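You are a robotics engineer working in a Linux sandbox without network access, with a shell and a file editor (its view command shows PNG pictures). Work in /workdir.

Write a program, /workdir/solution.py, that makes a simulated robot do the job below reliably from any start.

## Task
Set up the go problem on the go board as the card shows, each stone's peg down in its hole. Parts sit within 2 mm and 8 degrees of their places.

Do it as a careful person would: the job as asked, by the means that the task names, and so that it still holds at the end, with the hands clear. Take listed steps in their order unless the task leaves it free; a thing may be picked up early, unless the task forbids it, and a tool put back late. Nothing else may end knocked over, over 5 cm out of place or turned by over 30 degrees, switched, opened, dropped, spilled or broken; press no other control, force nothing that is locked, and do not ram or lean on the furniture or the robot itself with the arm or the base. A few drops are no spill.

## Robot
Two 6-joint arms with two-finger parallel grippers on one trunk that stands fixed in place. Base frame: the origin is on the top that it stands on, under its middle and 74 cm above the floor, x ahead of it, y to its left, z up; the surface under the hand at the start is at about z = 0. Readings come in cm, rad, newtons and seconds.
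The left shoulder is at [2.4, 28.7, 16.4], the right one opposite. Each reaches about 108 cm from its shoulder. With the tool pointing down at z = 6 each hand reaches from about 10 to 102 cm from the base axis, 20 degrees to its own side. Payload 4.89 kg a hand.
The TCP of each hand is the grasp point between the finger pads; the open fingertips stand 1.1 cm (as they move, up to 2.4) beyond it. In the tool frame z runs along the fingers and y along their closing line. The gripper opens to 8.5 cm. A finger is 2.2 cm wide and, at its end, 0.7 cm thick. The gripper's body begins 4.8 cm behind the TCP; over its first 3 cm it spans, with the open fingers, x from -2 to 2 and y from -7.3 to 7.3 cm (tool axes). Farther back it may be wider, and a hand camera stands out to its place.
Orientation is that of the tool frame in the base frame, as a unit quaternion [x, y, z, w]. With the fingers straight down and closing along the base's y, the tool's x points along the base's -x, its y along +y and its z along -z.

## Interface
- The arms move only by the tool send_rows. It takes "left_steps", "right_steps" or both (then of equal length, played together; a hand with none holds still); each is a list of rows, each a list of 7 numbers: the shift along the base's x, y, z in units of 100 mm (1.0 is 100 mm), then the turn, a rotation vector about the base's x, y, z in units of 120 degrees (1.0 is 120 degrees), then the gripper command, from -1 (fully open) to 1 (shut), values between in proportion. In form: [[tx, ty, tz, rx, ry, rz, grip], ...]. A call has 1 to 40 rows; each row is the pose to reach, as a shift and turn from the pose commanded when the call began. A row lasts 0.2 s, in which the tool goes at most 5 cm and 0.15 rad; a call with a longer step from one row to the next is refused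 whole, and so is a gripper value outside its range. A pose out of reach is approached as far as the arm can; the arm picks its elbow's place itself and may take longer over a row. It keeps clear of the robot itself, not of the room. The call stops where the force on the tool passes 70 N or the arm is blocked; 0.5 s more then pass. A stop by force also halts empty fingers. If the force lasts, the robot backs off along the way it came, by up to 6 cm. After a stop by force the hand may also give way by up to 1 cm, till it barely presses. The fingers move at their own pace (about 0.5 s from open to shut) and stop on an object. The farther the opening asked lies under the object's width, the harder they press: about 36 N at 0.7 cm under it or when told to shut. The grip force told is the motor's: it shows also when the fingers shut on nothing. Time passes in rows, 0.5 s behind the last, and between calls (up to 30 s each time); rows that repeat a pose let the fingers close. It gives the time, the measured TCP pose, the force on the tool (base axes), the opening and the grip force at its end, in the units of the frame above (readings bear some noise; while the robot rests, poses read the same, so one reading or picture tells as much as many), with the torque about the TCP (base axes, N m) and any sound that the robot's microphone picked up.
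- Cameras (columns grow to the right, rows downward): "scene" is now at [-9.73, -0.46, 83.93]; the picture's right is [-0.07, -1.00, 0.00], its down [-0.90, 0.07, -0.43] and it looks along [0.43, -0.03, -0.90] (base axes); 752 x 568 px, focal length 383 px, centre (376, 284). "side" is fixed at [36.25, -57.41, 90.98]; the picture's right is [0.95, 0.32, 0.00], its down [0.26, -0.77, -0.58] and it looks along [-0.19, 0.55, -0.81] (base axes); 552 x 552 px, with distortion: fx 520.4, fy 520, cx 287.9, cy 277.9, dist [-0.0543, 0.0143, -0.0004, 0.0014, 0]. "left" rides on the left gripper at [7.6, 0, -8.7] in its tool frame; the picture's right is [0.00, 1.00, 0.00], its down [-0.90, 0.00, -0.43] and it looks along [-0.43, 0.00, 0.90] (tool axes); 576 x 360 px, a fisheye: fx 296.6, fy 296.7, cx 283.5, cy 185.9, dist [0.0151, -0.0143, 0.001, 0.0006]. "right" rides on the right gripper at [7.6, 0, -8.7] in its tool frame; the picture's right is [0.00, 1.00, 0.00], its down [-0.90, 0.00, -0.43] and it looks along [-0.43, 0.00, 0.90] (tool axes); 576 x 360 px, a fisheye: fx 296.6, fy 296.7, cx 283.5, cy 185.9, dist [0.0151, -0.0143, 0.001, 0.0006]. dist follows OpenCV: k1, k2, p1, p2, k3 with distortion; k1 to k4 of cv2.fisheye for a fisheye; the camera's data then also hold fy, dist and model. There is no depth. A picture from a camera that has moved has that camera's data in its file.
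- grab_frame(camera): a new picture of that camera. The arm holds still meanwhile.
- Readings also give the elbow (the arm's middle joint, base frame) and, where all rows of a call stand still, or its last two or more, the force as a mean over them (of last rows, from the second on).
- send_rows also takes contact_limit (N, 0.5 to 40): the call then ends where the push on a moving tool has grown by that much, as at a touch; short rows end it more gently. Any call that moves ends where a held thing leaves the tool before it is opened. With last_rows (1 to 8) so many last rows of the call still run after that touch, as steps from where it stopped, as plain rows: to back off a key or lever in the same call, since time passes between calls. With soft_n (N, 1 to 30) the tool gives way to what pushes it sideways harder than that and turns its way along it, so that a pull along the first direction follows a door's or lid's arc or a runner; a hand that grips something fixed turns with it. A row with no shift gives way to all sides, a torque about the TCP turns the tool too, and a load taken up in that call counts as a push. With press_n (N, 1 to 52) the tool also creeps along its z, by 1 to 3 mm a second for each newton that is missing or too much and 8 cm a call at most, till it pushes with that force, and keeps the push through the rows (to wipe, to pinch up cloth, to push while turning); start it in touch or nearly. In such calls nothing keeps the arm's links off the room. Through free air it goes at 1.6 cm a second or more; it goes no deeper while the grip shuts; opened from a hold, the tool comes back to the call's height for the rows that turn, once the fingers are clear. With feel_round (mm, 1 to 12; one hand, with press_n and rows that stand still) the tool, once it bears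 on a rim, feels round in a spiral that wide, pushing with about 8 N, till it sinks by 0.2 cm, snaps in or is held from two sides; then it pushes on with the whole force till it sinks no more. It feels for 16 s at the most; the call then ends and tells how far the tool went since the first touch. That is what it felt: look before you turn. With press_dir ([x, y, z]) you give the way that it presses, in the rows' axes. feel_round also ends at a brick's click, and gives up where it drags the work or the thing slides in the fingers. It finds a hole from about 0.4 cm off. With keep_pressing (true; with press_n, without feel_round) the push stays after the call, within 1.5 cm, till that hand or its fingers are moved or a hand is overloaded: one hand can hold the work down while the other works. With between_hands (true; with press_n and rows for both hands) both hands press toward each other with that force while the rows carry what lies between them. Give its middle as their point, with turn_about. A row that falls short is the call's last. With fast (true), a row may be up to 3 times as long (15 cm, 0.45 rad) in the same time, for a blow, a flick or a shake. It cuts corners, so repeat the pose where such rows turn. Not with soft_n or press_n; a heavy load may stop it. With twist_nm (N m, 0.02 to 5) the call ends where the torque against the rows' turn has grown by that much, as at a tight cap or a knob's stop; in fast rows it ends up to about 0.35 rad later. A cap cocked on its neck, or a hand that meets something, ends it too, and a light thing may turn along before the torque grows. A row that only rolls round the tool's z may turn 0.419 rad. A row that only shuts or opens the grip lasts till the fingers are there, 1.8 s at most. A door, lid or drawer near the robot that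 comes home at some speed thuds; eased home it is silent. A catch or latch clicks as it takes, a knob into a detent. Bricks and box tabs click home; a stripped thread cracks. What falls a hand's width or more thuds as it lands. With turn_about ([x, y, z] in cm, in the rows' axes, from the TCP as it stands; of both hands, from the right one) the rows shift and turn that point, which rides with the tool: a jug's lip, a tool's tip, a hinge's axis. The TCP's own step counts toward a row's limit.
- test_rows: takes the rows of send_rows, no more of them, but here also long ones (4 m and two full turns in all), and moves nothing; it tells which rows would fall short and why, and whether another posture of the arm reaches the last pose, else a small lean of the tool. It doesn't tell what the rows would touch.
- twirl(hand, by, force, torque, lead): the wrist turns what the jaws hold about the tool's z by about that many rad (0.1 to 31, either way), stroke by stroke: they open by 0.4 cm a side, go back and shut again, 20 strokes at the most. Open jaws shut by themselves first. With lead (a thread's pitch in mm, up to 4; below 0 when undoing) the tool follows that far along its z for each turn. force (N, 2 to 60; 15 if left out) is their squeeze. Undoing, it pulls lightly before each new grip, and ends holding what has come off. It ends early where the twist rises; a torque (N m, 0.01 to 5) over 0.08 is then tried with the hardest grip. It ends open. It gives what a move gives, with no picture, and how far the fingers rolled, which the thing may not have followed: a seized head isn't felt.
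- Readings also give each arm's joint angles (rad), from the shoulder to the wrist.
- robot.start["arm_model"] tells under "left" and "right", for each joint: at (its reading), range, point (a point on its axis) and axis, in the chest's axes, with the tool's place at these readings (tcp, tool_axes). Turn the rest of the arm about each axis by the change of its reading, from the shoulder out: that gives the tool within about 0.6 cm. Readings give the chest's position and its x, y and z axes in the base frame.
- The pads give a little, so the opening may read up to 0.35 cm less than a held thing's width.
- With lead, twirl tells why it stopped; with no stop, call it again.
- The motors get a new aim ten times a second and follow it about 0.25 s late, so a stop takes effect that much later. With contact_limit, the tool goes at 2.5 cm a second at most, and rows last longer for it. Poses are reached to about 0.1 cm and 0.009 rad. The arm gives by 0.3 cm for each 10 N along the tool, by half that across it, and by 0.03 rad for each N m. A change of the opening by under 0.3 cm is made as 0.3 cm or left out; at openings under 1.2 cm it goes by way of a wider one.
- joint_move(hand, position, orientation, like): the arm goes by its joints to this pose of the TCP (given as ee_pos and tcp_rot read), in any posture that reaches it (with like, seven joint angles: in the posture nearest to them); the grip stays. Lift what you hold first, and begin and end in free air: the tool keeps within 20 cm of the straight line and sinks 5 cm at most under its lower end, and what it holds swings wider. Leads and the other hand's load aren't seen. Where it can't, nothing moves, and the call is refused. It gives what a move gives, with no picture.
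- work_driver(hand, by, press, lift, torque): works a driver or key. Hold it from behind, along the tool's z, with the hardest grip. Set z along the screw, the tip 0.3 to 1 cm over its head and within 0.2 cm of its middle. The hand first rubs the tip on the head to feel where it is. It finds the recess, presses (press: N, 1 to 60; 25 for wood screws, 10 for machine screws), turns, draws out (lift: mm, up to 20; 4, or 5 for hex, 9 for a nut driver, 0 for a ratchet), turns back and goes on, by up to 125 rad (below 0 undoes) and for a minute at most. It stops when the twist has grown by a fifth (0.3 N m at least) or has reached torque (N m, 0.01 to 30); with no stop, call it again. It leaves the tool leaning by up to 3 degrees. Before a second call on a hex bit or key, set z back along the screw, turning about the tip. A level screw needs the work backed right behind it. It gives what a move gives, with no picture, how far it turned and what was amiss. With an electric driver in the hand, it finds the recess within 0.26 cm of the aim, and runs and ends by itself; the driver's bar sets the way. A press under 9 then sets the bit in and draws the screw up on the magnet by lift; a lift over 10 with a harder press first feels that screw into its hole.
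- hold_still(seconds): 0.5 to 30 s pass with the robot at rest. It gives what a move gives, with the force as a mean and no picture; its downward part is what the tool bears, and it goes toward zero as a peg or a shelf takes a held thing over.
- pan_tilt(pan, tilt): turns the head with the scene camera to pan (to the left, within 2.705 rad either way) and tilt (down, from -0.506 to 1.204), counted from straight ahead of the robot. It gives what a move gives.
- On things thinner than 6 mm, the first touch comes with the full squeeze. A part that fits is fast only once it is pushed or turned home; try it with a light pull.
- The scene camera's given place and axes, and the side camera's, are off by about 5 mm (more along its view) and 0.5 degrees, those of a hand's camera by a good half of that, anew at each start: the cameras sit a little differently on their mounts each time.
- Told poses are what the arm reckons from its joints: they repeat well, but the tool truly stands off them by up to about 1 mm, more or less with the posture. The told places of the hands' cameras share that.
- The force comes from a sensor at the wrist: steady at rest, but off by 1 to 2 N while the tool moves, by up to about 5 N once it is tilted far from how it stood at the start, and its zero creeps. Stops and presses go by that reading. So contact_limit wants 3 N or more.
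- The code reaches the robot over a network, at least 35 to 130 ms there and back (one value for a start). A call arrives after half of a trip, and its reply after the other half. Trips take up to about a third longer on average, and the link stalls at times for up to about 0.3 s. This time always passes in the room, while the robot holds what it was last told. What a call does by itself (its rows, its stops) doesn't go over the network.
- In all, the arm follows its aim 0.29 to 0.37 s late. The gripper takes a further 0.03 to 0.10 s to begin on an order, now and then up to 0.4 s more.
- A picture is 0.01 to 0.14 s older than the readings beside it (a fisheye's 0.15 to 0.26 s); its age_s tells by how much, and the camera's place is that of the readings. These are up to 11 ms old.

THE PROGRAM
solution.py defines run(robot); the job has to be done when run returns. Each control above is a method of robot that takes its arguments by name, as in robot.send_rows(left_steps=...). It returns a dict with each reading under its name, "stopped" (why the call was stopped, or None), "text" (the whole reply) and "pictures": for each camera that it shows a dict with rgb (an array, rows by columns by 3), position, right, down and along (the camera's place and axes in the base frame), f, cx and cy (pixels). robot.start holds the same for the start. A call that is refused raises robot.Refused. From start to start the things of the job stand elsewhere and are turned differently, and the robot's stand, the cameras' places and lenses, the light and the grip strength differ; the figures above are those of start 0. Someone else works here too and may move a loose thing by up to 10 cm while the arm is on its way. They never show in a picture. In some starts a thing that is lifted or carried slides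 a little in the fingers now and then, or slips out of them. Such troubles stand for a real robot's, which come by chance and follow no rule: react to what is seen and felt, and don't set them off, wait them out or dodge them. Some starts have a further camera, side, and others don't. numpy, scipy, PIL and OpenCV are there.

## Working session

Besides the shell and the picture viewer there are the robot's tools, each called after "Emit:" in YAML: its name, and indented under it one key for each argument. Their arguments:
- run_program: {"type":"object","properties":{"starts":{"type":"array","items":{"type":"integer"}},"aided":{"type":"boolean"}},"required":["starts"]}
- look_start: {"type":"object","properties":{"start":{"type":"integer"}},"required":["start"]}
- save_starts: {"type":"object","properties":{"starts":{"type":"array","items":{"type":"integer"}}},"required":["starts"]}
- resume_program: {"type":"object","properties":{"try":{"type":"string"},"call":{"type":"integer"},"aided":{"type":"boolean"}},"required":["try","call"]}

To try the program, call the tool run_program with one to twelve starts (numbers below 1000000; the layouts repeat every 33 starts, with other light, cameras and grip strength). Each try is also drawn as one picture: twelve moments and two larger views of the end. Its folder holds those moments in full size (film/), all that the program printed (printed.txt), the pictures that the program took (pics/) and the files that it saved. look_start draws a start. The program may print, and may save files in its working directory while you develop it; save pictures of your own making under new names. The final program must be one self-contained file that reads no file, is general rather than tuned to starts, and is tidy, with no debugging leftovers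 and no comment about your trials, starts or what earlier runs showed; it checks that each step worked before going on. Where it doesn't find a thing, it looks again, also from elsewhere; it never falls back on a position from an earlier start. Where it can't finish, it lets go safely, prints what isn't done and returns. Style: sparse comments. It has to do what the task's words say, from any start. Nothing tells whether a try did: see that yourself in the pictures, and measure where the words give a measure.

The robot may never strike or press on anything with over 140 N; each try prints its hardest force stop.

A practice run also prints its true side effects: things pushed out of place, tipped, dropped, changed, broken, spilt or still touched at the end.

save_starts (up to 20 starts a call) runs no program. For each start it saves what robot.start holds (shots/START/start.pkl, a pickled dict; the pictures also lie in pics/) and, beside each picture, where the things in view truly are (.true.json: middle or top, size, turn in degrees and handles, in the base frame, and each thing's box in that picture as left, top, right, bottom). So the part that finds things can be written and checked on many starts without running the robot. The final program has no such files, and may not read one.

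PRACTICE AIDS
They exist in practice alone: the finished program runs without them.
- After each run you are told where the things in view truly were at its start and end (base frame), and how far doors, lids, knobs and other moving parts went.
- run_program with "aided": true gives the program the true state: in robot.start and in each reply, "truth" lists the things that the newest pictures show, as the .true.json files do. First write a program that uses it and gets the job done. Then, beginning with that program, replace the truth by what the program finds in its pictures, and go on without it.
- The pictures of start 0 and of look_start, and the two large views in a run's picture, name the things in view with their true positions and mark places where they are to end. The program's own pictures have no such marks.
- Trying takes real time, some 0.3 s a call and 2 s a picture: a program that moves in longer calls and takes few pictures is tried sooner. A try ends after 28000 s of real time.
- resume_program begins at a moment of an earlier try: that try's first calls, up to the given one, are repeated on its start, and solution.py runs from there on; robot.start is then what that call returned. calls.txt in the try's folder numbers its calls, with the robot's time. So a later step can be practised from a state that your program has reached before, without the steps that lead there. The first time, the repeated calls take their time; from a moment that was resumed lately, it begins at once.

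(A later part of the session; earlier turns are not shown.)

```bash
cd /workdir && cat dev/p1_geom.py dev/p3_motion.py
```

```text
"""Sets up the go problem shown on the card, peg by peg, on the go board.

Lengths are in cm and angles in rad, in the robot's base frame.
"""
import contextlib
import functools
import itertools
from dataclasses import dataclass, replace
from typing import NamedTuple

import cv2
import numpy as np
from scipy import ndimage, optimize
from scipy.spatial.transform import Rotation

DEG = np.pi / 180
UP = np.array([0.0, 0.0, 1.0])

LETTERS = 'ABCDEFGHJ'
LINES, PITCH, HOLE_RADIUS = len(LETTERS), 2.8, 0.48
BOARD_SIZE = (27.8, 27.8, 2.8)
RACK_SIZE = (15.0, 10.0, 2.4)
CARD_SIZE, CARD_LEAN = (19.3, 42.0, 26.5), 30 * DEG
DIAGRAM_CORNER, DIAGRAM_PITCH = (-17.55, 4.25), 3.02

# A stone is placed by the middle of its head's rim; heights count from there, away from the peg.
HEAD_RADIUS, PEG_RADIUS = 1.05, 0.3
HEAD_TOP, HEAD_BOTTOM, PEG_END = 0.8, -0.4, -1.3
HEAD_PROFILE = ((-0.4, 0.97), (-0.32, 1.05), (0.32, 1.05), (0.62, 0.85), (0.8, 0.55))
PEG_PROFILE = ((-1.3, 0.2), (-1.18, 0.3), (-0.4, 0.3))
UPRIGHT, LEANING, LYING, INVERTED = 0.0, 49 * DEG, 90 * DEG, 180 * DEG

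WIDTH = 2 * HEAD_RADIUS
SQUEEZE, AJAR = 1.3, WIDTH + 1.1
HOVER, MOST_SHORT = 5.5, 0.35
ROW_STEP, ROW_TURN = 4.6, 0.14
PARKING_SWINGS = (25 * DEG, 70 * DEG, -15 * DEG)
FINGER_HALF_WIDTH, FULL_OPENING = 1.1, 8.5
CAMERA_IN_TOOL = np.array([7.6, 0.0, -8.7])
MAST_SPHERES = np.array([(-1, 0, 1, 5.8), (4.5, 0, 8, 3.2), (0, 0, 8, 3.6),
                         *((-0.12 * z, 0, z, 2.6) for z in range(12, 84, 4))])


class Failure(Exception):
    """A step did not work out; the caller looks again or tries another way."""


def unit(v):
    return v / np.linalg.norm(v, axis=-1, keepdims=True)


def wrap(angle, period=2 * np.pi):
    return (angle + period / 2) % period - period / 2


def heading(yaw):
    return np.stack([np.cos(yaw), np.sin(yaw), np.zeros_like(yaw)], axis=-1)


def turn(yaw):
    c, s = np.cos(yaw), np.sin(yaw)
    return np.array([[c, -s, 0.0], [s, c, 0.0], [0.0, 0.0, 1.0]])


def leaning(yaw, tilt):
    """The upward unit vector that leans by tilt toward the heading yaw."""
    tilt = np.asarray(tilt)[..., None]
    return np.sin(tilt) * heading(yaw) + np.cos(tilt) * UP


def tool_axes(yaw, pitch):
    """Tool frame with a level closing line; a positive pitch puts the camera on the upper side."""
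    y, z = heading(yaw + np.pi / 2), -leaning(yaw, pitch)
    return np.stack([np.cross(y, z), y, z], axis=-1)


class Pose(NamedTuple):
    at: np.ndarray
    yaw: float
    pitch: float = 0.0

    @property
    def axes(self):
        return tool_axes(self.yaw, self.pitch)

    @property
    def camera(self):
        return self.at + self.axes @ CAMERA_IN_TOOL

    def shifted(self, by):
        return self._replace(at=self.at + by)

    def as_row(self):
        return np.array([*self.at, self.yaw, self.pitch])


def box_distance(*excess):
    return np.sqrt(sum(np.maximum(part, 0) ** 2 for part in excess)) + np.minimum(np.maximum.reduce(excess), 0)


@dataclass(eq=False)
class Block:
    """A box that stands on the table; at is the middle of its foot."""
    at: np.ndarray
    yaw: float
    size: tuple

    @property
    def top(self):
        return self.at[2] + self.size[2]

    def local(self, points):
        return (points - self.at) @ turn(self.yaw)

    def world(self, points):
        return np.asarray(points) @ turn(self.yaw).T + self.at

    def distance(self, points):
        half = np.array(self.size) / 2
        return box_distance(*np.moveaxis(np.abs(self.local(points) - half * UP) - half, -1, 0))

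    def covers(self, points, margin=0.0):
        return (np.abs(self.local(points)[..., :2]) <= np.array(self.size[:2]) / 2 + margin).all(axis=-1)


class Board(Block):
    """Its x runs along the letters, its y along the numbers."""

    def hole(self, cell):
        flat = (np.asarray(cell, float) - (LINES - 1) / 2) * PITCH
        return self.world(np.concatenate([flat, np.full_like(flat[..., :1], self.size[2])], axis=-1))

    def turned_like(self, other):
        return replace(self, yaw=other.yaw + wrap(self.yaw - other.yaw, np.pi / 2)) if other else self

    def cell_at(self, points):
        return self.local(points)[..., :2] / PITCH + (LINES - 1) / 2


class Card(Block):
    """A standing card; its printed face looks along its -x and leans back."""

    def face(self, right, up):
        """The point so far right of the middle of the face's lower edge, and so far up the face."""
        right, up = np.broadcast_arrays(right, up)
        return self.world(np.stack([up * np.sin(CARD_LEAN) - self.size[0] / 2, -right, up * np.cos(CARD_LEAN)], -1))

    def diagram(self, column, row):
        return self.face(DIAGRAM_CORNER[0] + DIAGRAM_PITCH * column, DIAGRAM_CORNER[1] + DIAGRAM_PITCH * row)

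    @property
    def face_points(self):
        ticks = np.linspace(0, 1, 9)
        return self.face((ticks - 0.5) * self.size[1], ticks[:, None] * self.size[2] / np.cos(CARD_LEAN)).reshape(-1, 3)

    def distance(self, points):
        off_face = (points - self.face(0, 0)) @ leaning(self.yaw, CARD_LEAN - np.pi / 2)
        return np.maximum(off_face, super().distance(points))


def rest_height(tilt):
    return max(r * np.sin(tilt) - h * np.cos(tilt) for h, r in HEAD_PROFILE + PEG_PROFILE)


@dataclass(eq=False)
class Stone:
    colour: str
    at: np.ndarray
    tilt: float = UPRIGHT
    yaw: float = 0.0
    floor: float = 0.0
    measured: bool = False
    cell: tuple = None
    sightings: int = 1
    clarity: float = 0.0
    whiteness: float = 0.0
    failures: int = 0
    tried: tuple = ()

    @property
    def rolls(self):
        return self.tilt in (LEANING, LYING)

    @property
    def axis(self):
        return leaning(self.yaw, self.tilt)

    def vote(self, whiteness):
        """Weighs a view's word on the colour with the earlier ones, as shadow and glare can mislead any single view."""
        self.whiteness = 0.8 * self.whiteness + np.clip(whiteness, -1, 1)
        self.colour = 'white' if self.whiteness > 0 else 'black'

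    def doubt(self):
        """Leaves the stone to be measured anew."""
        self.measured, self.cell, self.clarity = False, None, 0.0

    def distance(self, points):
        offset = points - self.at
        if not self.measured:
            return np.linalg.norm(offset, axis=-1) - 1.3
        along = offset @ self.axis
        aside = np.linalg.norm(offset - along[..., None] * self.axis, axis=-1)
        return np.minimum(box_distance(aside - HEAD_RADIUS, np.maximum(along - HEAD_TOP, HEAD_BOTTOM - along)),
                          box_distance(aside - PEG_RADIUS, np.maximum(along, PEG_END - along)))


def fingertip(opening):
    """How far the fingertips stand beyond the TCP."""
    return float(np.interp(opening, [2.1, 3.0, 4.0, 6.0, 8.5], [2.44, 2.37, 2.27, 1.92, 1.1]))


@functools.cache
def finger_points(opening):
    """Points on the pads and their backs, in the tool frame."""
    pad = itertools.product(np.linspace(-1, 1, 5) * FINGER_HALF_WIDTH, (0.0, 0.7), (0, 0.6, 1.3, 2.1, 2.9, 3.8))
    back = itertools.product((-0.8, 0.0, 0.8), (1.35,), (0.55, 1.3, 2.1, 2.9, 3.8))
    one = np.array([*pad, *back]) * [1, 1, -1] + [0, opening / 2, fingertip(opening)]
    return np.vstack([one, one * [1, -1, 1]])


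def linkage_points(opening):
    """Corners of the linkage behind each finger, in the tool frame."""
    half, tip = opening / 2, fingertip(opening)
    corners = [(1.1, half, tip - 3.8), (1.9, half + 2.4, tip - 5.2), (2.0, 6.6, -6.5),
               (2.0, 0.5, -6.5), (1.6, half, tip - 5.0)]
    one = np.vstack([corners, np.multiply(corners, [-1, 1, 1])])
    return np.vstack([one, one * [1, -1, 1]])


def hand_spheres(opening):
    """Spheres (x, y, z, radius) round the linkage, body and camera, in the tool frame."""
    half, tip = opening / 2, fingertip(opening)
    knuckle = 4.4 + 0.17 * opening
    linkage = np.array([(0.3 * side, half + 1.5, tip - 4.9, 1.5) for side in (-1, 1)]
                       + [(0.8 * side, half / 2 + 0.9, tip / 2 - 6.0, 1.5) for side in (-1, 1)]
                       + [(0, (half + 1.9 + knuckle) / 2, tip / 2 - 6.0, 1.5)]
                       + [(0, knuckle, -6.7, 1.7), (0, 2.0, -7.5, 2.8)])
    body = [(0, 0, z, 4.1) for z in (-12.0, -15.0, -18.0, -21.0, -24.0, -26.5)]
    camera = [(2.0, 0, -10.6, 2.2), (8.2, 0, -9.8, 2.2), (5.2, 0, -11.2, 1.4)]
    rear = [(-4.7, 0, -9.6, 2.2), (-4.7, 0, -11.2, 2.2)]
    return np.vstack([linkage, linkage * [1, -1, 1, 1], body, camera, rear])


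def in_world(rows, points):
    """Tool-frame points at each of the poses (x, y, z, yaw, pitch)."""
    return rows[:, None, :3] + points @ tool_axes(rows[:, 3], rows[:, 4]).transpose(0, 2, 1)


def sphere_gap(a, b):
    p, q = a[..., :, None, :], b[..., None, :, :]
    apart = np.sqrt(sum((p[..., k] - q[..., k]) ** 2 for k in range(3)))
    return (apart - p[..., 3] - q[..., 3]).min(axis=(-1, -2))


class Posture(NamedTuple):
    reachable: np.ndarray
    wrist_turn: np.ndarray
    root: np.ndarray
    limb: np.ndarray
    hand: np.ndarray

    @property
    def spheres(self):
        return np.concatenate([self.root, self.limb, self.hand], axis=1)


class ArmModel:
    """Elbow-up inverse kinematics, with the links as spheres."""

    def __init__(self, model, chest):
        points, axes = np.array(model['point']) + chest, np.array(model['axis'])
        self.base, self.side = points[0], np.sign(points[0][1])
        across = axes[1]
        self.upper, self.fore = (np.linalg.norm(np.cross(points[k] - points[k - 1], across)) for k in (3, 4))
        self.upper_offset, self.offset = (abs((points[k] - self.base) @ across) for k in (1, 5))
        self.wrist = abs((points[6] - points[5]) @ axes[5])
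        self.tool = abs((model['tcp'] + chest - points[5]) @ axes[6])
        self.turn_limit = model['range'][6][1] - 0.06

    def posture(self, rows, opening):
        axes = tool_axes(rows[:, 3], rows[:, 4])
        z = axes[:, :, 2]
        centre = rows[:, :3] - self.tool * z
        out = centre - self.base
        radius = np.hypot(out[:, 0], out[:, 1])
        swing = np.arctan2(out[:, 1], out[:, 0]) + self.side * np.arcsin(np.minimum(self.offset / radius, 1))
        ahead, normal = heading(swing), heading(swing + np.pi / 2)
        inner = -self.side * normal
        link = np.cross(z, normal)
        bend = np.linalg.norm(link, axis=1)
        link /= np.maximum(bend, 1e-6)[:, None]
        corner = centre - self.wrist * link
        end = corner - self.offset * inner
        run, rise = ((end - self.base) * ahead).sum(axis=1), end[:, 2] - self.base[2]
        span = np.hypot(run, rise)
        cosine = (self.upper ** 2 + span ** 2 - self.fore ** 2) / (2 * self.upper * span)
        lean = np.arctan2(run, rise) - np.arccos(np.clip(cosine, -1, 1))
        elbow = self.base + self.upper * leaning(swing, lean)
        back = -axes[:, :, 0]
        wrist_turn = np.arctan2((np.cross(back, link) * z).sum(axis=1), (back * link).sum(axis=1))
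        reachable = ((radius > self.offset + 3) & (span > 16) & (span < self.upper + self.fore - 1.2) & (bend > 0.35)
                     & (lean > -1.55) & (np.abs(wrist_turn) < self.turn_limit))

        def chain(a, b, count, r):
            points = np.linspace(*np.broadcast_arrays(a, b, centre)[:2], count, axis=1)
            return np.concatenate([points, np.full((len(rows), count, 1), r)], axis=2)

        shoulder, joint = self.base + self.upper_offset * inner, elbow + self.upper_offset * inner
        root = [chain(self.base * [1, 1, 0], self.base * [1, 1, 0.1], 2, 7.6),
                chain(self.base - 9 * UP, self.base + UP, 3, 6.4),
                chain(self.base + 6 * inner, shoulder + 1.5 * inner, 3, 6.4), chain(shoulder, joint, 9, 4.9)]
        limb = [chain(elbow, joint + inner, 4, 6.3), chain(elbow, end, 9, 4.3), chain(end - inner, corner, 4, 4.3),
                chain(corner - 2 * link, centre, 4, 4.3)]
        spheres = hand_spheres(opening)
        hand = np.concatenate([in_world(rows, spheres[:, :3]), np.tile(spheres[:, 3:], (len(rows), 1, 1))], axis=2)
        return Posture(reachable, wrist_turn, np.concatenate(root, axis=1), np.concatenate(limb, axis=1), hand)


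class Table:
    """What is known to stand on the table."""

    def __init__(self):
        self.board = self.card = None
        self.racks, self.stones = [], []

    @property
    def blocks(self):
        return [block for block in [self.board, *self.racks] if block]

    @property
    def wall(self):
        """The card stands at the far end of the table, so nothing goes beyond its back."""
        return self.card.at[0] + CARD_SIZE[0] / 2 if self.card else np.inf

    def distance(self, points, without=(), limit=10.0):
        """Distance, up to the limit, to the nearest thing on the table."""
        middle = points.reshape(-1, 3).mean(axis=0)
        reach = np.linalg.norm(points - middle, axis=-1).max() + limit
        nearest = np.full(points.shape[:-1], limit)
        for thing in [*self.blocks, self.card, *self.stones]:
            if thing and thing not in without and thing.distance(middle) < reach:
                nearest = np.minimum(nearest, thing.distance(points))
        return nearest

    def is_free(self, at, floor, without=None):
        """Whether a stone has room here."""
        return self.distance(at, (without, self.block_at(at) if floor else None)) > HEAD_RADIUS + 0.2

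    def block_at(self, point):
        return next((block for block in self.blocks if block.covers(point)), None)

    def floor_at(self, point):
        block = self.block_at(point)
        return block.top if block else 0.0

    def seat(self, cell):
        return self.board.hole(cell) - HEAD_BOTTOM * UP

    def cell_of(self, stone):
        """The hole that a stone sits in, if it does."""
        cell = tuple(np.clip(np.round(self.board.cell_at(stone.at)), 0, LINES - 1).astype(int).tolist())
        return cell if stone.tilt == UPRIGHT and np.linalg.norm(stone.at - self.seat(cell)) < 0.35 else None

    def can_rest(self, stone):
        """On the board a peg goes below the surface only at a hole."""
        return stone.at[2] > self.board.top + 0.5 or not self.board.covers(stone.at) or self.cell_of(stone)

    def set_board(self, board):
        self.board = board
        for stone in self.stones:
            if stone.cell:
                stone.at = self.seat(stone.cell)

    def in_shelter(self, point, eyes):
        """Whether a block stands between a low point and each of the eyes."""
        rays = eyes - point
        sight = point + rays[..., None, :] / rays[..., None, 2:] * np.arange(0.3, 3.0, 0.3)[:, None]
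        return np.any([block.distance(sight) < 0 for block in self.blocks], axis=(0, -1))

class Hand:
    """One arm: where it is, and straight moves."""

    def __init__(self, rig, name):
        self.rig, self.name = rig, name
        self.model = ArmModel(rig.reading['arm_model'][name], np.array(rig.reading['chest position']))
        self.mount = np.zeros(6)
        self.calibrated = False
        self.aim = self.frame
        self.asked_opening = self.opening
        self.grip = None

    def read(self, what):
        return np.array(self.rig.reading[f'{self.name}_{what}'], float)

    @property
    def opening(self):
        return float(self.read('opening'))

    @property
    def grip_command(self):
        return float(np.clip(1 - 2 * self.asked_opening / FULL_OPENING, -1, 1))

    @property
    def frame(self):
        return self.read('ee_pos'), Rotation.from_quat(self.read('tcp_rot'))

    @property
    def pose(self):
        at, rotation = self.frame
        axes = rotation.as_matrix()
        yaw = np.arctan2(-axes[0, 1], axes[1, 1])
        return Pose(at, yaw, np.arctan2(-axes[:, 2] @ heading(yaw), -axes[2, 2]))

    @property
    def other(self):
        return next(hand for hand in self.rig.hands if hand is not self)

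    def spheres(self, pose=None):
        return self.model.posture((pose or self.pose).as_row()[None], self.opening).spheres[0]

    def steps(self, rows):
        at, rotation = self.aim
        turns = (Rotation.from_matrix(tool_axes(rows[:, 3], rows[:, 4])) * rotation.inv()).as_rotvec()
        for k in range(1, len(turns)):
            if np.linalg.norm(turns[k] - turns[k - 1]) > np.pi:
                turns[k] -= 2 * np.pi * unit(turns[k])
        grip = np.full((len(rows), 1), self.grip_command)
        return {f'{self.name}_steps': np.hstack([(rows[:, :3] - at) / 10, turns / (120 * DEG), grip]).tolist()}

    def follow(self, rows, settle=1, **options):
        """Plays the poses; tells why the arm stopped early, if it did."""
        rows = np.vstack([rows] + [rows[-1:]] * settle)
        while len(rows):
            turned = (Rotation.from_matrix(tool_axes(rows[:, 3], rows[:, 4])) * self.aim[1].inv()).magnitude()
            count = min([40, len(rows), *np.flatnonzero(turned > 2.9)[:1]])
            part, rows = rows[:count], rows[count:]
            self.rig.send(**self.steps(part), **options)
            self.aim = part[-1, :3], Rotation.from_matrix(tool_axes(*part[-1, 3:]))
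            at, rotation = self.frame
            stopped = self.rig.reading['stopped']
            if np.linalg.norm(at - self.aim[0]) > 0.6 or (rotation * self.aim[1].inv()).magnitude() > 0.04:
                stopped = stopped or 'the arm fell short'
            if stopped:
                self.aim = at, rotation
                return stopped
        if settle:
            self.aim = self.frame  # counting from where the tool rests cancels the arm's steady error
        return None

    def line(self, goal, step=ROW_STEP, **options):
        start = self.pose
        goal = goal._replace(yaw=start.yaw + wrap(goal.yaw - start.yaw))
        return self.follow(sample_path([start, goal], step), **options)

    def lower(self, goal, limit):
        """Comes straight down on the goal; tells whether something was touched before it."""
        stopped = self.line(goal, step=0.5, settle=0, contact_limit=limit)
        if stopped:
            self.aim = np.array([*goal.at[:2], self.pose.at[2]]), Rotation.from_matrix(goal.axes)
        return bool(stopped)

    def rise(self, height, settle=0):
        self.line(self.pose.shifted(height * UP), step=1.5, settle=settle)

    def set_opening(self, opening):
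        if opening != self.asked_opening:
            self.asked_opening = opening
            self.rig.send(**{f'{self.name}_steps': [[0, 0, 0, 0, 0, 0, self.grip_command]]})

    @property
    def holds_stone(self):
        return abs(self.opening - WIDTH) < 0.35


def sample_path(poses, step=ROW_STEP, turn_step=ROW_TURN):
    """Rows along straight lines through the poses, the first left out."""
    rows = []
    for a, b in zip(poses, poses[1:]):
        count = max(1, np.linalg.norm(b.at - a.at) / step, np.hypot(b.yaw - a.yaw, b.pitch - a.pitch) / turn_step)
        rows.extend(np.linspace(a.as_row(), b.as_row(), int(np.ceil(count)) + 1)[1:])
    return np.array(rows)


class Rig:
    """Both arms, moved clear of each other and of what is on the table."""

    def __init__(self, robot, table):
        self.robot, self.table, self.reading = robot, table, robot.start
        self.hands = [Hand(self, name) for name in ('left', 'right')]

    def send(self, **arguments):
        try:
            self.reading = self.robot.send_rows(**arguments)
        except self.robot.Refused as refusal:
            raise Failure(f'a move was refused ({refusal})') from refusal

    def body_gap(self, hand, rows, opening, idle=None):
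        """Room left round the arm and the hand's body at each pose; negative where it cannot go."""
        posture = hand.model.posture(rows, opening)
        moving = np.concatenate([posture.limb, posture.hand], axis=1)
        centres, radii = moving[..., :3], moving[..., 3]
        gaps = [(np.minimum(self.table.distance(centres), centres[..., 2]) - radii).min(axis=1) - 0.3,
                sphere_gap(posture.hand, posture.root) - 2.6, sphere_gap(moving, MAST_SPHERES) - 0.3,
                (self.table.wall - centres[..., 0] - radii).min(axis=1),
                sphere_gap(posture.spheres, hand.other.spheres(idle)) - 3.3]
        if self.table.card:
            gaps.append((self.table.card.distance(centres) - radii).min(axis=1) - 2.0)
        return np.where(posture.reachable, np.min(gaps, axis=0), -1.0)

    def finger_gap(self, rows, opening):
        points = in_world(rows, finger_points(opening))
        return np.minimum(self.table.distance(points), points[..., 2]).min(axis=1)

    def room_beside(self, rows, opening, stone):
        """How far the fingers stay from other things when they come down on a stone's place, and close or open."""
        points = in_world(rows, np.vstack([finger_points(opening), finger_points(WIDTH)]))
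        ignored = (stone, self.table.block_at(stone.at) if stone.floor else None)
        return self.table.distance(np.hstack([points, points + 0.7 * UP, points + 1.5 * UP]), ignored, 1.5).min(axis=1)

    def routes(self, hand, start, goal):
        """Ways from one pose to another, the plainest first."""
        base = hand.model.base

        def eased(pose, lift):
            out = (pose.at - base) * [1, 1, 0]
            radius = np.linalg.norm(out)
            at = pose.at + out * (np.clip(radius, 32, 62) / radius - 1)
            return pose._replace(at=at + lift * UP)

        here, there = hand.model.posture(np.array([start.as_row(), goal.as_row()]), hand.opening).wrist_turn
        expected = start.yaw + there - here
        goal = goal._replace(yaw=expected + wrap(goal.yaw - expected))
        level = max(start.at[2], goal.at[2])
        over_start, over_goal = (pose.shifted((level - pose.at[2]) * UP) for pose in (start, goal))
        hub = Pose(np.array([32.0, 0.3 * base[1], max(level, 22.0)]), (start.yaw + goal.yaw) / 2)
        yield [start, goal]
        yield [start, over_start, over_goal, goal]
        for lift in (0, 6, 15, 28):
            up, down = over_start.shifted(lift * UP), over_goal.shifted(lift * UP)
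            out, back = eased(over_start, lift), eased(over_goal, lift)
            for via in ([up, down], [back], [out], [out, back], [up, back, down], [up, out, back, down],
                        [out, out._replace(pitch=0.0), back._replace(pitch=0.0), back],
                        [up, hub, down], [out, hub, back], [up, out, hub, back, down]):
                yield [start, *via, goal]

    def route(self, hand, goal, hang=0.0):
        """Rows that lead to the goal with the fingers, and what hangs from them, well clear."""
        start = hand.pose
        ends = np.array([start.as_row(), goal.as_row()])
        body_room = min(0.0, self.body_gap(hand, ends[:1], hand.opening)[0] - 0.05)
        finger_room = min(1.0 + hang, self.finger_gap(ends, hand.opening).min() - 0.05)
        asked = 0
        for poses in self.routes(hand, start, goal):
            poses = [a for a, b in zip(poses, poses[1:]) if np.abs(a.as_row() - b.as_row()).max() > 0.02] + poses[-1:]
            poses = poses if len(poses) > 1 else [start, poses[0]]
            rows = sample_path(poses, 1.5, 0.1)
            wrist = hand.model.posture(rows, hand.opening).wrist_turn
            if (np.abs(np.diff(wrist)).max(initial=0) < 1 and self.body_gap(hand, rows, hand.opening).min() >= body_room
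                    and self.finger_gap(rows, hand.opening).min() >= finger_room):
                if self.in_reach(hand, sample_path(poses, 12.0, 0.6)):
                    return sample_path(poses)
                asked += 1
                if asked == 5:
                    break
        return None

    def in_reach(self, hand, rows):
        try:
            return 'short' not in self.robot.test_rows(**hand.steps(rows))['text']
        except self.robot.Refused:
            return False

    def try_move(self, hand, goal, hang=0.0):
        """Moves the hand there if there is a way."""
        rows = self.route(hand, goal, hang)
        stopped = rows is not None and hand.follow(rows)
        if stopped:
            raise Failure(stopped)
        return rows is not None

    def move(self, hand, goal, hang=0.0):
        if not self.try_move(hand, goal, hang):
            raise Failure(f'there is no way for the {hand.name} hand')

    @staticmethod
    def parking(hand, swing=PARKING_SWINGS[0]):
        """A high, folded pose with the arm swung outward by so much."""
        model = hand.model
        yaw = model.side * swing
        at = model.base + 36 * heading(yaw) + model.offset * heading(yaw - model.side * np.pi / 2)
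        return Pose(np.array([at[0], at[1], 44.0]), yaw)

    def park(self, hand, goal=None):
        goal = goal or self.parking(hand)
        if np.linalg.norm(hand.pose.at - goal.at) > 1 and not self.try_move(hand, goal):
            self.move(hand.other, self.parking(hand.other))
            self.move(hand, goal)
```

```bash
cd /workdir && cat dev/unaided.py dev/crops.py dev/edit2.py dev/ds.py dev/ds2.py; ls runs | tail -40; ls runs/024_start5019 | head -20; ls runs/024_start5019/pics | wc -l; head -30 runs/024_start5019/printed.txt
```

```text
import sys,pickle
sys.path.insert(0,'/workdir/dev')
from crops import *
START=pickle.load(open('/workdir/shots/0/start.pkl','rb'))
def fake(f,table,opening=AJAR):
    """Lookout and view for a picture of an unaided run; the other hand is taken as parked"""
    p=pic(f); name=f.split('_')[-1][:-4]
    class R:
        start=dict(START)
        @staticmethod
        def grab_frame(camera): return dict(pictures={camera:p})
    rig=Rig(R,table)
    for h in rig.hands:
        if h.name==name:
            cam=np.array([p['right'],p['down'],p['along']]).T; s,c=0.43,0.903
            ax=cam@np.array([[0,1,0],[-c,0,-s],[-s,0,c]]); at=p['position']-ax@CAMERA_IN_TOOL
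        else: q=rig.parking(h); ax,at=q.axes,q.at
        R.start[h.name+'_ee_pos']=at; R.start[h.name+'_tcp_rot']=Rotation.from_matrix(ax).as_quat(); R.start[h.name+'_opening']=opening
    lo=Lookout(rig); return lo,lo.view(next(h for h in rig.hands if h.name==name))
"""crops of a place in every hand picture of an unaided run: run x y z"""
import sys,json,glob,numpy as np,cv2
sys.path.insert(0,'/workdir')
from solution import *
from mont import mont
from PIL import Image
np.set_printoptions(precision=2,suppress=True,linewidth=170)
def pic(f):
    p=json.load(open(f[:-4]+'.json')); p={k:(np.array(v) if isinstance(v,list) else v) for k,v in p.items()}
    p['rgb']=np.array(Image.open(f).convert('RGB')); return p
def files(run): return sorted(glob.glob(f'/workdir/runs/{run}/pics/*.png'),key=lambda f:int(f.split('/')[-1].split('_')[0]))
if __name__=='__main__':
    run=sys.argv[1]; at=np.array([float(x) for x in sys.argv[2:5]]); ims=[]
    for f in files(run):
        if 'side' in f: continue
        v=View(pic(f)); px=v.project(at); h,w=v.rgb.shape[:2]
        if (at-v.at)@v.axes[:,2]<0 or not(10<px[0]<w-10 and 10<px[1]<h-10): continue
        t=np.arange(-60,61)*0.07
        P=at+np.stack(np.meshgrid(t,t),-1)@across(unit(at-v.at))
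        im=cv2.resize(v.lookup(v.picture['rgb'],P)[:,:,::-1].copy(),None,fx=1.5,fy=1.5)
        c=appearance(v,at); c=(c.contrast,c.whiteness,c.mat); n=f.split('/')[-1][:-4]
        cv2.putText(im,n,(2,12),0,.42,(0,0,255),1); cv2.putText(im,'c%.2f w%.2f m%.2f'%c,(2,176),0,.42,(0,255,255),1)
        cv2.putText(im,'d%.0f e%.2f'%(np.linalg.norm(v.at-at),unit(v.at-at)[2]),(2,26),0,.42,(0,255,255),1)
        ims.append(im)
    cv2.imwrite(sys.argv[5],mont(ims,9)); print(len(ims))
import glob
def sub(a,b):
    fs=[p for p in glob.glob('/workdir/dev/p[1-5]*.py') if a in open(p).read()]
    assert len(fs)==1 and open(fs[0]).read().count(a)==1,(a,fs)
    s=open(fs[0]).read(); open(fs[0],'w').write(s.replace(a,b))
exec(open('/workdir/dev/lib.py').read())
from multiprocessing import Pool
RAD=np.array([0.15,0.3,0.45,0.6,1.35,1.5,1.65,1.8])
def samp(view,at):
    rays=heading(np.arange(24)*np.pi/12)[:,:2]@across(unit(at-view.at))
    rgb,seen=view.sample(at+rays[:,None]*RAD[:,None])
    if seen.reshape(8,-1).all(axis=1).sum()<5 or not seen[:,:4].all(): return None
    return rgb.astype(np.float16),seen
def one(f):
    cv2.setNumThreads(1)
    D=pickle.load(open(f,'rb')); out=[]; rng=np.random.default_rng(0); run=f.split('/')[-2]
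    for k,l in enumerate(D['log']):
        if l['cam']=='scene' or not l['truth'] or not l['table']['card'] or not l['table']['blocks']: continue
        try: lo,h,v=replay(D,k)
        except Exception as e: continue
        T=lo.table; v.hide_hull(T.card.face_points,0.6)
        st=[t for t in l['truth'] if 'go stone' in t['name']]
        P=np.array([t['centre'] for t in st]).reshape(-1,3)
        def add(kind,at,**kw):
            ray=unit(v.at-at); d=np.linalg.norm(v.at-at)
            if ray[2]<0.6 or d>48: return
            s=samp(v,at)
            if s: out.append(dict(run=run,k=k,kind=kind,at=at,e=ray[2],d=d,rgb=s[0],seen=s[1],shelter=bool(T.in_shelter(at-0.3*UP,v.at)),floor=T.floor_at(at),tag=l['tag'],**kw))
        for t in st:
            c=np.array(t['centre']); fl=T.floor_at(c)
            if c[2]>fl+1.6: continue
            add(t['name'][:5],c+[*rng.normal(0,0.15,2),0.15],tilt=t['tilt'])
        for n in range(4):
            at=v.at*[1,1,0]+[*rng.uniform(-15,15,2),0]; at[2]=T.floor_at(at)+1.1
            ray=unit(v.at-at); known=np.vstack([P]+[s.at[None] for s in T.stones])
            if (len(known)==0 or np.linalg.norm(np.cross(known-at,ray),axis=1).min()>2.6) and 8<at[0]<48 and abs(at[1])<55 and not T.card.covers(at,1): add('empty',at,tilt=0)
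        for s in T.stones:
            if len(P)==0 or np.linalg.norm(P-s.at,axis=1).min()>2.6: add('ghost',s.at,tilt=0)
    return out
if __name__=='__main__':
    fs=[f for f in sorted(glob.glob('/workdir/runs/*/log.pkl')) if int(f.split('/')[-2][:3])>=12]
    with Pool(4) as p: out=sum(p.map(one,fs),[])
    pickle.dump(out,open('/tmp/ds.pkl','wb'))
    from collections import Counter; print(len(fs),Counter(o['kind'] for o in out))
exec(open('/workdir/dev/lib.py').read())
D=pickle.load(open('/tmp/ds.pkl','rb'))
def feat(o):
    rgb=o['rgb'].astype(np.float32); seen=o['seen']
    sides=rgb[:,4:].reshape(8,-1,3).mean(axis=1)[seen.reshape(8,-1).all(axis=1)]
    inside=np.median(rgb[:,:4],axis=(0,1)); light=tones(inside)[0]; lighter=light-tones(sides)[0]
    contrast=np.minimum(colourfulness(sides),1.2)-colourfulness(inside)+0.6*np.minimum(np.abs(lighter),1.0)
    w=np.median(lighter)+(0.6 if is_board(sides).mean()>0.5 else 0.7*(light-4.3)-0.3)
    return dict(c=np.sort(contrast)[1],w=w,light=light,lighter=np.median(lighter),ci=colourfulness(inside),cs=np.median(colourfulness(sides)),board=is_board(sides).mean(),mat=is_mat(sides).mean(),red=tones(inside)[1],blue=tones(inside)[2],
      dl=np.sort(np.abs(lighter))[len(lighter)//2], dark=np.min(lighter),hi=np.max(lighter))
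F=[feat(o) for o in D]; X={k:np.array([f[k] for f in F]) for k in F[0]}
for k in ('kind','e','d','shelter','floor','run','k','tilt'): X[k]=np.array([o[k] for o in D])
020_start2116
020_start2150
020_start2184
020_start2218
020_start2252
020_start2286
020_start2320
020_start2358
020_start2393
021_start2048
021_start2184
021_start2218
021_start2252
021_start2286
021_start2358
022_start2048
023_start3321
023_start3355
023_start3389
023_start3425
023_start3460
023_start3494
023_start3528
023_start3562
023_start3596
023_start3599
023_start3637
023_start3690
024_start4950
024_start4984
024_start5019
024_start5053
024_start5087
024_start5121
024_start5156
024_start5190
024_start5224
024_start5258
024_start5292
024_start5326
calls.txt
film
film.png
pics
printed.txt
solution.py
654
Trying again: the stone slipped out.
Trying again: the stone is no longer there.
Trying again: the stone is no longer there.
Trying again: the stone slipped out.
Trying again: the stone slipped out.
Trying again: the stone is no longer there.
Trying again: the stone is no longer there.
Trying again: the stone is no longer there.
Trying again: the stone is no longer there.
Trying again: the stone is no longer there.
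Trying again: the stone is no longer there.
Trying again: the stone is no longer there.
Trying again: the stone is no longer there.
Trying again: the stone is no longer there.
Trying again: the stone is no longer there.
Trying again: the stone is no longer there.
Trying again: the stone is no longer there.
Trying again: the stone is no longer there.
Trying again: the stone is no longer there.
Trying again: the stone is no longer there.
Trying again: the stone is no longer there.
Trying again: the stone is no longer there.
Trying again: the stone is no longer there.
Trying again: the stone is no longer there.
Trying again: the stone is no longer there.
Trying again: the stone is no longer there.
Trying again: the stone is no longer there.
Trying again: the stone is no longer there.
Trying again: the stone is no longer there.
Trying again: the stone is no longer there.
```

```bash
cd /workdir && cat dev/p2b_board.py dev/p2c_card.py dev/debug.py dev/chk.py dev/ends.py
```

```text
def tones(rgb):
    """Log brightness, and the logs of red and of blue over green."""
    red, green, blue = np.moveaxis(np.log(rgb + 4), -1, 0)
    return (red + green + blue) / 3, red - green, blue - green


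def is_mat(rgb):
    _, red, blue = tones(rgb)
    return (red < -0.06) & (red + blue < -0.17) & (blue > 1.5 * red - 0.2) & (blue < 0.1)


def is_board(rgb):
    _, red, blue = tones(rgb)
    return (blue < -0.27) & (red > 0.0) & (red < -0.8 * blue)


def is_rack(rgb):
    _, red, blue = tones(rgb)
    return (red > 0.13) & (red > -0.9 * blue)


def level_grid(centre, half, step, yaw=0.0):
    """A level square of points; the first index runs along x."""
    ticks = np.arange(-round(half / step), round(half / step) + 1) * step
    x, y = np.meshgrid(ticks, ticks, indexing='ij')
    return np.stack([x, y, 0 * x], axis=-1) @ turn(yaw).T + centre


def ring_kernel(inner, outer, step):
    radius = np.linalg.norm(level_grid(np.zeros(3), outer + step, step), axis=-1)
    kernel = np.clip((outer - radius) / step + 0.5, 0, 1)
    if inner:
        kernel *= np.clip((radius - inner) / step + 0.5, 0, 1)
    return (kernel / kernel.sum()).astype(np.float32)


def ring_mean(values, inner, outer, step):
    return cv2.filter2D(values.astype(np.float32), -1, ring_kernel(inner, outer, step), borderType=cv2.BORDER_CONSTANT)


def peaks(score, least, apart):
    top = (score == ndimage.maximum_filter(score, int(apart) | 1)) & (score > least)
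    return sorted(zip(*np.nonzero(top)), key=lambda index: -score[index])


def rectangles(mask, grid, step):
    """Middle, yaw of the long side, sides and filled share of each large patch in a level grid."""
    mask = cv2.morphologyEx(mask.astype(np.uint8), cv2.MORPH_OPEN, np.ones((3, 3), np.uint8))
    mask = cv2.morphologyEx(mask, cv2.MORPH_CLOSE, np.ones((int(1.2 / step) | 1,) * 2, np.uint8))
    for contour in cv2.findContours(mask, cv2.RETR_EXTERNAL, cv2.CHAIN_APPROX_NONE)[0]:
        outline = grid[contour[:, 0, 1], contour[:, 0, 0], :2].astype(np.float32)
        area = cv2.contourArea(outline)
        if area > 40:
            middle, (a, b), angle = cv2.minAreaRect(outline)
            yield np.array([*middle, 0.0]), (angle + 90 * (b > a)) * DEG, (max(a, b), min(a, b)), area / (a * b)


def board_outline(view, near=(35.0, 0.0)):
    grid = level_grid(np.array([*near[:2], BOARD_SIZE[2]]), 60, 0.25)
    rgb, seen = view.sample(grid)
    for at, yaw, sides, filled in rectangles(is_board(rgb) & seen, grid, 0.25):
        if np.abs(np.array(sides) - BOARD_SIZE[0]).max() < 3.5 and filled > 0.7:
            return Board(at, wrap(yaw, np.pi / 2), BOARD_SIZE)
    return None


def find_holes(view, board):
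    """Middles of the round dark spots on the board's top."""
    step = 0.08
    grid = level_grid(board.at + BOARD_SIZE[2] * UP, 17, step, board.yaw)
    rgb, seen = view.sample(grid)
    grey = rgb.mean(axis=-1)
    wood = np.maximum(ring_mean(grey, 0.7, 1.0, step), 1)
    depth = 1 - ring_mean(grey, 0, HOLE_RADIUS - 0.1, step) / wood
    sharp = np.linalg.norm(grid - view.at, axis=-1) < 2.1 * (view.at[2] - board.top)
    usable = ((ring_mean(is_board(rgb), 0.7, 1.0, step) > 0.85) & (wood > 0.7 * ring_mean(grey, 1.3, 1.6, step))
              & (ring_mean(seen, 0, 1.0, step) > 0.99) & sharp)
    disc = ring_kernel(0, HOLE_RADIUS + 0.17, step)
    half, holes = len(disc) // 2, []
    for i, j in peaks(depth, 0.48, 1.5 / step):
        if usable[i, j] and half <= min(i, j) and max(i, j) < len(grid) - half:
            window = np.s_[i - half:i + half + 1, j - half:j + half + 1]
            weight = disc * np.clip((1 - grey[window] / wood[i, j]) / depth[i, j] - 0.35, 0, 0.35)
            holes.append(np.tensordot(weight, grid[window]) / weight.sum())
    return np.reshape(holes, (-1, 3))


def match_holes(view, board):
    """Cells and pixels of the holes in view, if they form the board's lattice near where it is expected."""
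    holes = find_holes(view, board)
    if len(holes) < 8:
        return None
    best = None
    for yaw in board.yaw + np.arange(-6, 6.1, 0.5) * DEG:
        cells = Board(board.at, yaw, BOARD_SIZE).cell_at(holes)
        phase = np.exp(2j * np.pi * cells).mean(axis=0)
        if best is None or np.abs(phase).sum() > best[0]:
            best = np.abs(phase).sum(), cells - np.angle(phase) / (2 * np.pi)
    cells = np.round(best[1])
    on_lattice = np.linalg.norm(best[1] - cells, axis=1) < 0.15
    inside = on_lattice & ((cells >= 0) & (cells < LINES)).all(axis=1)
    if inside.sum() < max(8, 0.8 * len(holes)) or (on_lattice & ~inside).sum() > 1:
        return None
    return cells[inside], view.project(holes[inside])


def fit_board(matches, board, mount=None):
    """Fits the board to (view, cells, pixels); given a mount, the camera's mount is fitted with it."""
    def errors(x):
        trial = Board(x[:3], x[3], BOARD_SIZE)
        parts = [x[2:3] / 0.1]
        if mount is not None:
            parts.append(x[4:] / np.repeat([0.3, 0.4 * DEG], 3))
        for view, cells, pixels in matches:
            if mount is not None:
                view.remount(x[4:])
            parts.append((view.project(trial.hole(cells)) - pixels).ravel())
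        return np.concatenate(parts)

    start = [*board.at, board.yaw, *([] if mount is None else mount)]
    fit = optimize.least_squares(errors, start, loss='soft_l1', f_scale=0.7, x_scale='jac')
    misfit = np.median(np.abs(errors(fit.x)))
    return Board(fit.x[:3], fit.x[3], BOARD_SIZE), fit.x[4:], misfit


def board_fills(view, board):
    """Whether the board's colour shows where its margins should be."""
    ticks = np.linspace(-1, 1, 19)
    edge = np.array([np.stack([ticks, np.ones(19), np.zeros(19)], -1) @ turn(k * np.pi / 2) for k in range(4)])
    rgb, seen = view.sample(board.world(edge * (BOARD_SIZE[0] / 2 - 0.5) + BOARD_SIZE[2] * UP))
    return all(side.sum() < 6 or wood[side].mean() > 0.5 for wood, side in zip(is_board(rgb), seen))


def label_turns(view, board):
    """Quarter turns that bring the board's x along its letters: only the two edges at A1 bear print."""
    ink = []
    for quarter in range(4):
        side = Board(board.at, board.yaw + quarter * np.pi / 2, BOARD_SIZE)
        marks = []
        for line in range(LINES):
            rgb, seen = view.sample(level_grid(side.hole((line, -0.55)), 0.7, 0.07, side.yaw))
            grey = rgb.mean(axis=-1)
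            if seen.all():
                marks.append(1 - np.percentile(grey, 8) / np.percentile(grey, 80))
        ink.append(np.median(marks) if len(marks) > 3 else np.nan)
    for quarter in range(4):
        printed, bare = np.split(np.array(ink)[(quarter + np.array([0, 3, 1, 2])) % 4], 2)
        if printed.min() > max(0.15, 1.8 * bare.max()):
            return quarter
    return None


def best_placement(score, points, start, reach, steps, rounds=4):
    """The x, y and yaw near start at which the points score best, searched from coarse to fine."""
    best, reach, steps = np.array(start, float), np.array(reach, float), np.array(steps, float)
    for _ in range(rounds):
        counts = np.round(reach / steps)
        xs, ys, yaws = (middle + np.arange(-n, n + 1) * step for middle, n, step in zip(best, counts, steps))
        places = np.array(list(itertools.product(xs, ys, [0.0])))
        scores = np.array([score(places[:, None] + points @ turn(yaw).T) for yaw in yaws])
        k, n = np.unravel_index(np.argmax(scores), scores.shape)
        best, reach, steps = np.array([*places[n, :2], yaws[k]]), 1.5 * steps, steps / 2
    return np.array([*best[:2], 0.0]), best[2], scores.max()


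def card_outline(view):
    """Finds the foot of the card: plain paper inside its edges, colour outside."""
    plain = cv2.GaussianBlur(1.0 - (is_mat(view.rgb) | is_board(view.rgb) | is_rack(view.rgb)), (0, 0), 1.5)
    plain = ((plain - 0.5) * view.visible).astype(np.float32)
    model, half = Card(np.zeros(3), 0.0, CARD_SIZE), CARD_SIZE[1] / 2
    foot, side = np.linspace(1 - half, half - 1, 16), np.linspace(1, 10, 6)
    bands = [np.vstack([model.face(foot, inset), model.face(inset - half, side), model.face(half - inset, side)])
             for inset in (0.5, 1.6, -0.5, -1.6)]

    def score(points):
        inside, outside = np.split(view.lookup(plain, points), 2, axis=1)
        return (inside - outside).mean(axis=1)

    at, yaw, match = best_placement(score, np.vstack(bands), (58, 0, 0), (22, 30, 32 * DEG), (1.5, 1.5, 4 * DEG))
    return Card(at, yaw, CARD_SIZE) if match > 0.5 else None


def fit_diagram(view, card):
    """Moves the card, by under half a square, so that its diagram's lines fall on those in the picture."""
    light = tones(view.rgb)[0]
    ink = np.clip(cv2.morphologyEx(light, cv2.MORPH_BLACKHAT, np.ones((5, 5), np.uint8)), 0, 0.3) * view.visible
    ink = cv2.GaussianBlur(ink, (0, 0), 1.2)
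    model = Card(np.zeros(3), 0.0, CARD_SIZE)
    line, between = (part.ravel() for part in np.meshgrid(np.arange(LINES), np.arange(LINES - 1) + 0.5))
    blank = model.diagram(between, np.minimum(line + 0.5, LINES - 0.75))
    points = np.vstack([model.diagram(line, between), model.diagram(between, line), blank])

    def score(points):
        columns, rows, paper = (part.mean(axis=1) for part in np.split(view.lookup(ink, points), 3, axis=1))
        return (columns + rows) / 2 - paper

    at, yaw, match = best_placement(score, points, (*card.at[:2], card.yaw), (1.2, 1, 3 * DEG), (0.2, 0.2, DEG))
    return Card(at, yaw, CARD_SIZE) if match > 0.025 else None


def read_diagram(view, card):
    """Black, white or None for each cell that is plain to read; a white stone shows by its printed rim."""
    spokes = heading((np.arange(4) + 0.5) * np.pi / 2)[:, None, :2] * np.arange(0.1, 0.72, 0.02)[:, None]
    cells = {}
    for cell in itertools.product(range(LINES), repeat=2):
        rgb, seen = view.sample(card.diagram(*np.moveaxis(cell + spokes, -1, 0)))
        if not seen.all():
            continue
        grey = rgb.mean(axis=-1) + 1
        middle = np.median(grey[:, :10]) / np.median(grey[:, -6:])
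        rim = np.sort(1 - grey[:, 12:21].min(axis=1) / np.minimum(grey[:, 7], grey[:, 25]))[1]
        if middle < 0.45:
            cells[cell] = 'black'
        elif middle > 0.7 and not 0.05 < rim < 0.09:
            cells[cell] = 'white' if rim > 0.05 else None
    return cells


import pickle, time, traceback
np.set_printoptions(precision=2, suppress=True, linewidth=200)
TIMES = {}; LOG = []; EVENTS = []; STATE = dict(truth=[], calls=0)
def say(*a):
    EVENTS.append('[%d/%d] ' % (STATE['calls'], len(LOG)) + ' '.join(str(x) for x in a))
def print(*a):
    import builtins
    say('PRINT', *a); builtins.print('[%d]' % STATE['calls'], *[str(x)[-400:] for x in a])
class Spy:
    def __init__(self, robot): self._r = robot
    def __getattr__(self, k):
        v = getattr(self._r, k)
        if k in ('start', 'Refused'): return v
        def f(**kw):
            STATE['calls'] += 1
            t0 = time.time(); r = v(**kw)
            key = k + ('/limit' if 'contact_limit' in kw else '/press' if 'press_n' in kw else '')
            e = TIMES.setdefault(key, [0, 0, 0]); e[0] += 1; e[1] += time.time() - t0
            if 't' in r: e[2] += r['t'] - STATE.get('t', 0); STATE['t'] = r['t']
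            if k == 'test_rows' and 'short' in r['text']: say('  refused', r['text'][:150])
            if k == 'grab_frame': STATE['truth'] = r.get('truth') or []
            sounds = {a: b for a, b in r.items() if 'sound' in a or 'heard' in a}
            if sounds or r.get('stopped') and 'as much as was asked' not in r['stopped']:
                say('  STOP', (r.get('stopped') or '')[:200], sounds)
            return r
        return f
def tr_near(at):
    c = [t for t in STATE['truth'] if 'stone' in t['name']]
    if not c: return ''
    t = min(c, key=lambda t: np.linalg.norm(np.array(t['centre']) - at))
    return 'truth %s %s t%s' % (t['name'][:5], t['centre'], t['tilt'])
def desc(s): return '%s %s t%d y%d cell%s' % (s.colour, s.at, round(s.tilt / DEG), s.yaw / DEG, s.cell)
def wrapm(cls, name, before=None, after=None):
    old = getattr(cls, name)
    def new(self, *a, **k):
        if before: before(self, *a, **k)
        r = old(self, *a, **k)
        if after: after(self, r, *a, **k)
        return r
    setattr(cls, name, new)
def _view(self, v, hand=None):
    LOG.append(dict(tag=STATE.get('tag'), cam=hand.name if hand else 'scene', pic=v.picture, mount=hand.mount if hand else np.zeros(6), truth=STATE['truth'],
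                    read={k: x for k, x in self.rig.reading.items() if k not in ('pictures', 'truth', 'arm_model')}, target=STATE.get('target'),
                    grip=hand and hand.grip and tuple(hand.grip), table=dict(blocks=[(b.at, b.yaw, b.size) for b in self.table.blocks], card=self.table.card and (self.table.card.at, self.table.card.yaw), stones=[dict(s.__dict__) for s in self.table.stones])))
wrapm(Lookout, 'view', after=_view)
def tag(t): return lambda *a, **k: STATE.update(tag=t)
for c, n in ((Lookout, 'overview'), (Lookout, 'calibrate'), (Lookout, 'read_card'), (Job, 'sweep'), (Job, 'look_over_board'), (Job, 'put'), (Job, 'insert'), (Job, 'inspect'), (Job, 'recover'), (Job, 'search')):
    wrapm(c, n, before=tag(n))
wrapm(Lookout, 'measure', before=lambda s, h, st: (STATE.update(tag='measure', target=st.at.copy()), say('measure', h.name, desc(st))), after=lambda s, r, h, st: say('  is', desc(st), len(r or ()), tr_near(st.at)))
_fs = fit_stone
def fit_stone(p, s):
    r = _fs(p, s); say('  fits', ' '.join('%d:%.2f' % (round(f.tilt / DEG), c) for c, f in r)); return r
_pm = plan_move
def plan_move(*a):
    t0 = time.process_time(); p = _pm(*a)
    if not p: say('  no plan %.0fs' % (time.process_time() - t0))
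    else: say('  plan c%.1f %s idle%d y%d p%d off%s h%.1f o%.1f -> %s y%d p%d o%.1f s%.2f' % (p.cost, p.hand.name, abs(p.idle.yaw / DEG), p.take.yaw / DEG, round(p.take.pitch / DEG), p.grip.offset, p.grip.hold, p.take.opening, p.leave.stone.cell or round(p.leave.stone.tilt / DEG), p.leave.yaw / DEG, round(p.leave.pitch / DEG), p.leave.opening, p.leave.short), '%.0fs' % (time.process_time() - t0))
    return p
wrapm(Job, 'pick', before=tag('pick'), after=lambda s, r, p, *a: say('  picked at', p.take.stone.at, 'op %.2f' % p.hand.opening))
def _ins(self, h, seated, short):
    STATE['seated'] = seated; at = h.pose.at + h.pose.axes @ h.grip.offset
    say('  held', at, tr_near(at), 'op %.2f' % h.opening)
_insert = Job.insert
def insert(self, *a):
    _ins(self, *a)
    try: _insert(self, *a)
    finally: STATE.pop('seated')
Job.insert = insert
wrapm(Job, 'check_hold', before=lambda s, h: 'seated' in STATE and say('  peck', (h.pose.at - STATE['seated'].at) @ turn(STATE['seated'].yaw), 'F', h.read('contact_force') @ turn(STATE['seated'].yaw)))
def _seated(self, r, st, view):
    if STATE['tag'] == 'insert' or not st.cell: say('  left', desc(st), tr_near(st.at))
wrapm(Job, 'check_seated', after=_seated)
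wrapm(Hand, 'follow', after=lambda h, r, rows, *a, **k: r and 'as much as was asked' not in r and say('  FOLLOW', r[:60], h.name, h.pose.as_row(), rows[-1]))
wrapm(Hand, 'lower', after=lambda h, r, g, lim: r and 'seated' not in STATE and say('  touched', h.pose.at - g.at, h.read('contact_force')))
wrapm(Stone, 'doubt', before=lambda s: s.cell and say('  DOUBT', desc(s)))
wrapm(Job, 'other_place', after=lambda s, r, p, holes: say('  other place', holes, desc(r.stone)))
wrapm(Job, 'prepare', after=lambda s, r: say('prepared', len(s.problem), len(s.table.racks), '\n     '.join(desc(t) + ' n%d' % t.sightings for t in s.table.stones)))
_run = run
def run(robot):
    t0 = time.time()
    try: _run(Spy(robot))
    except Exception:
        print(traceback.format_exc())
    finally:
        print('calls', STATE['calls'], 'pics', len(LOG), 'real %.0f' % (time.time() - t0), 'cpu %.0f' % time.process_time())
        say({k: np.round(v).astype(int).tolist() for k, v in TIMES.items()})
        open('events.txt', 'w').write('\n'.join(EVENTS) + '\n')
        pickle.dump(dict(log=LOG, start={k: v for k, v in robot.start.items() if k != 'pictures'}), open('log.pkl', 'wb'))
exec(open('/workdir/dev/lib.py').read())
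for f in sorted(glob.glob(f'/workdir/runs/{sys.argv[1]}*/log.pkl')):
    D=pickle.load(open(f,'rb')); l=next(l for l in D['log'][::-1] if sum('go stone' in t['name'] for t in l['truth'])>=10 or l is D['log'][-6]); T=truth_table(l['truth'])
    got={tuple(np.round(T.board.cell_at(s.at)).astype(int).tolist()):s.colour for s in T.stones}
    err=max(np.linalg.norm(s.at-T.board.hole(np.round(T.board.cell_at(s.at)))-.2*UP) for s in T.stones)
    print(f.split('/')[-2],got==PROBLEM,'err %.2f'%err,'tilt',max(round(s.tilt/DEG) for s in T.stones),end=' | ')
import sys,numpy as np
B={(1,1),(2,1),(4,1),(3,2),(1,3)}; W={(1,5),(2,3),(3,3),(4,2),(6,1)}
for line in sys.stdin:
    if not line.strip(): continue
    n=[float(x) for x in line.split()]; c,y,p=np.array(n[1:3]),n[3],np.reshape(n[4:],(10,2)); best=None
    for d in np.linspace(-.5,.5,11):
        a=np.radians(y+d); q=(p-c)@np.array([[np.cos(a),-np.sin(a)],[np.sin(a),np.cos(a)]])/2.8+4; r=np.round(q)
        e=np.linalg.norm(q-r,axis=1).max()*2.8; cells=[tuple(x) for x in r.astype(int).tolist()]
        best=min(best or (9,),(e,set(cells[:5])==B and set(cells[5:])==W))
    print(int(n[0]),'pattern ok' if best[1] else 'WRONG','worst %.1f mm'%(10*best[0]))
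```

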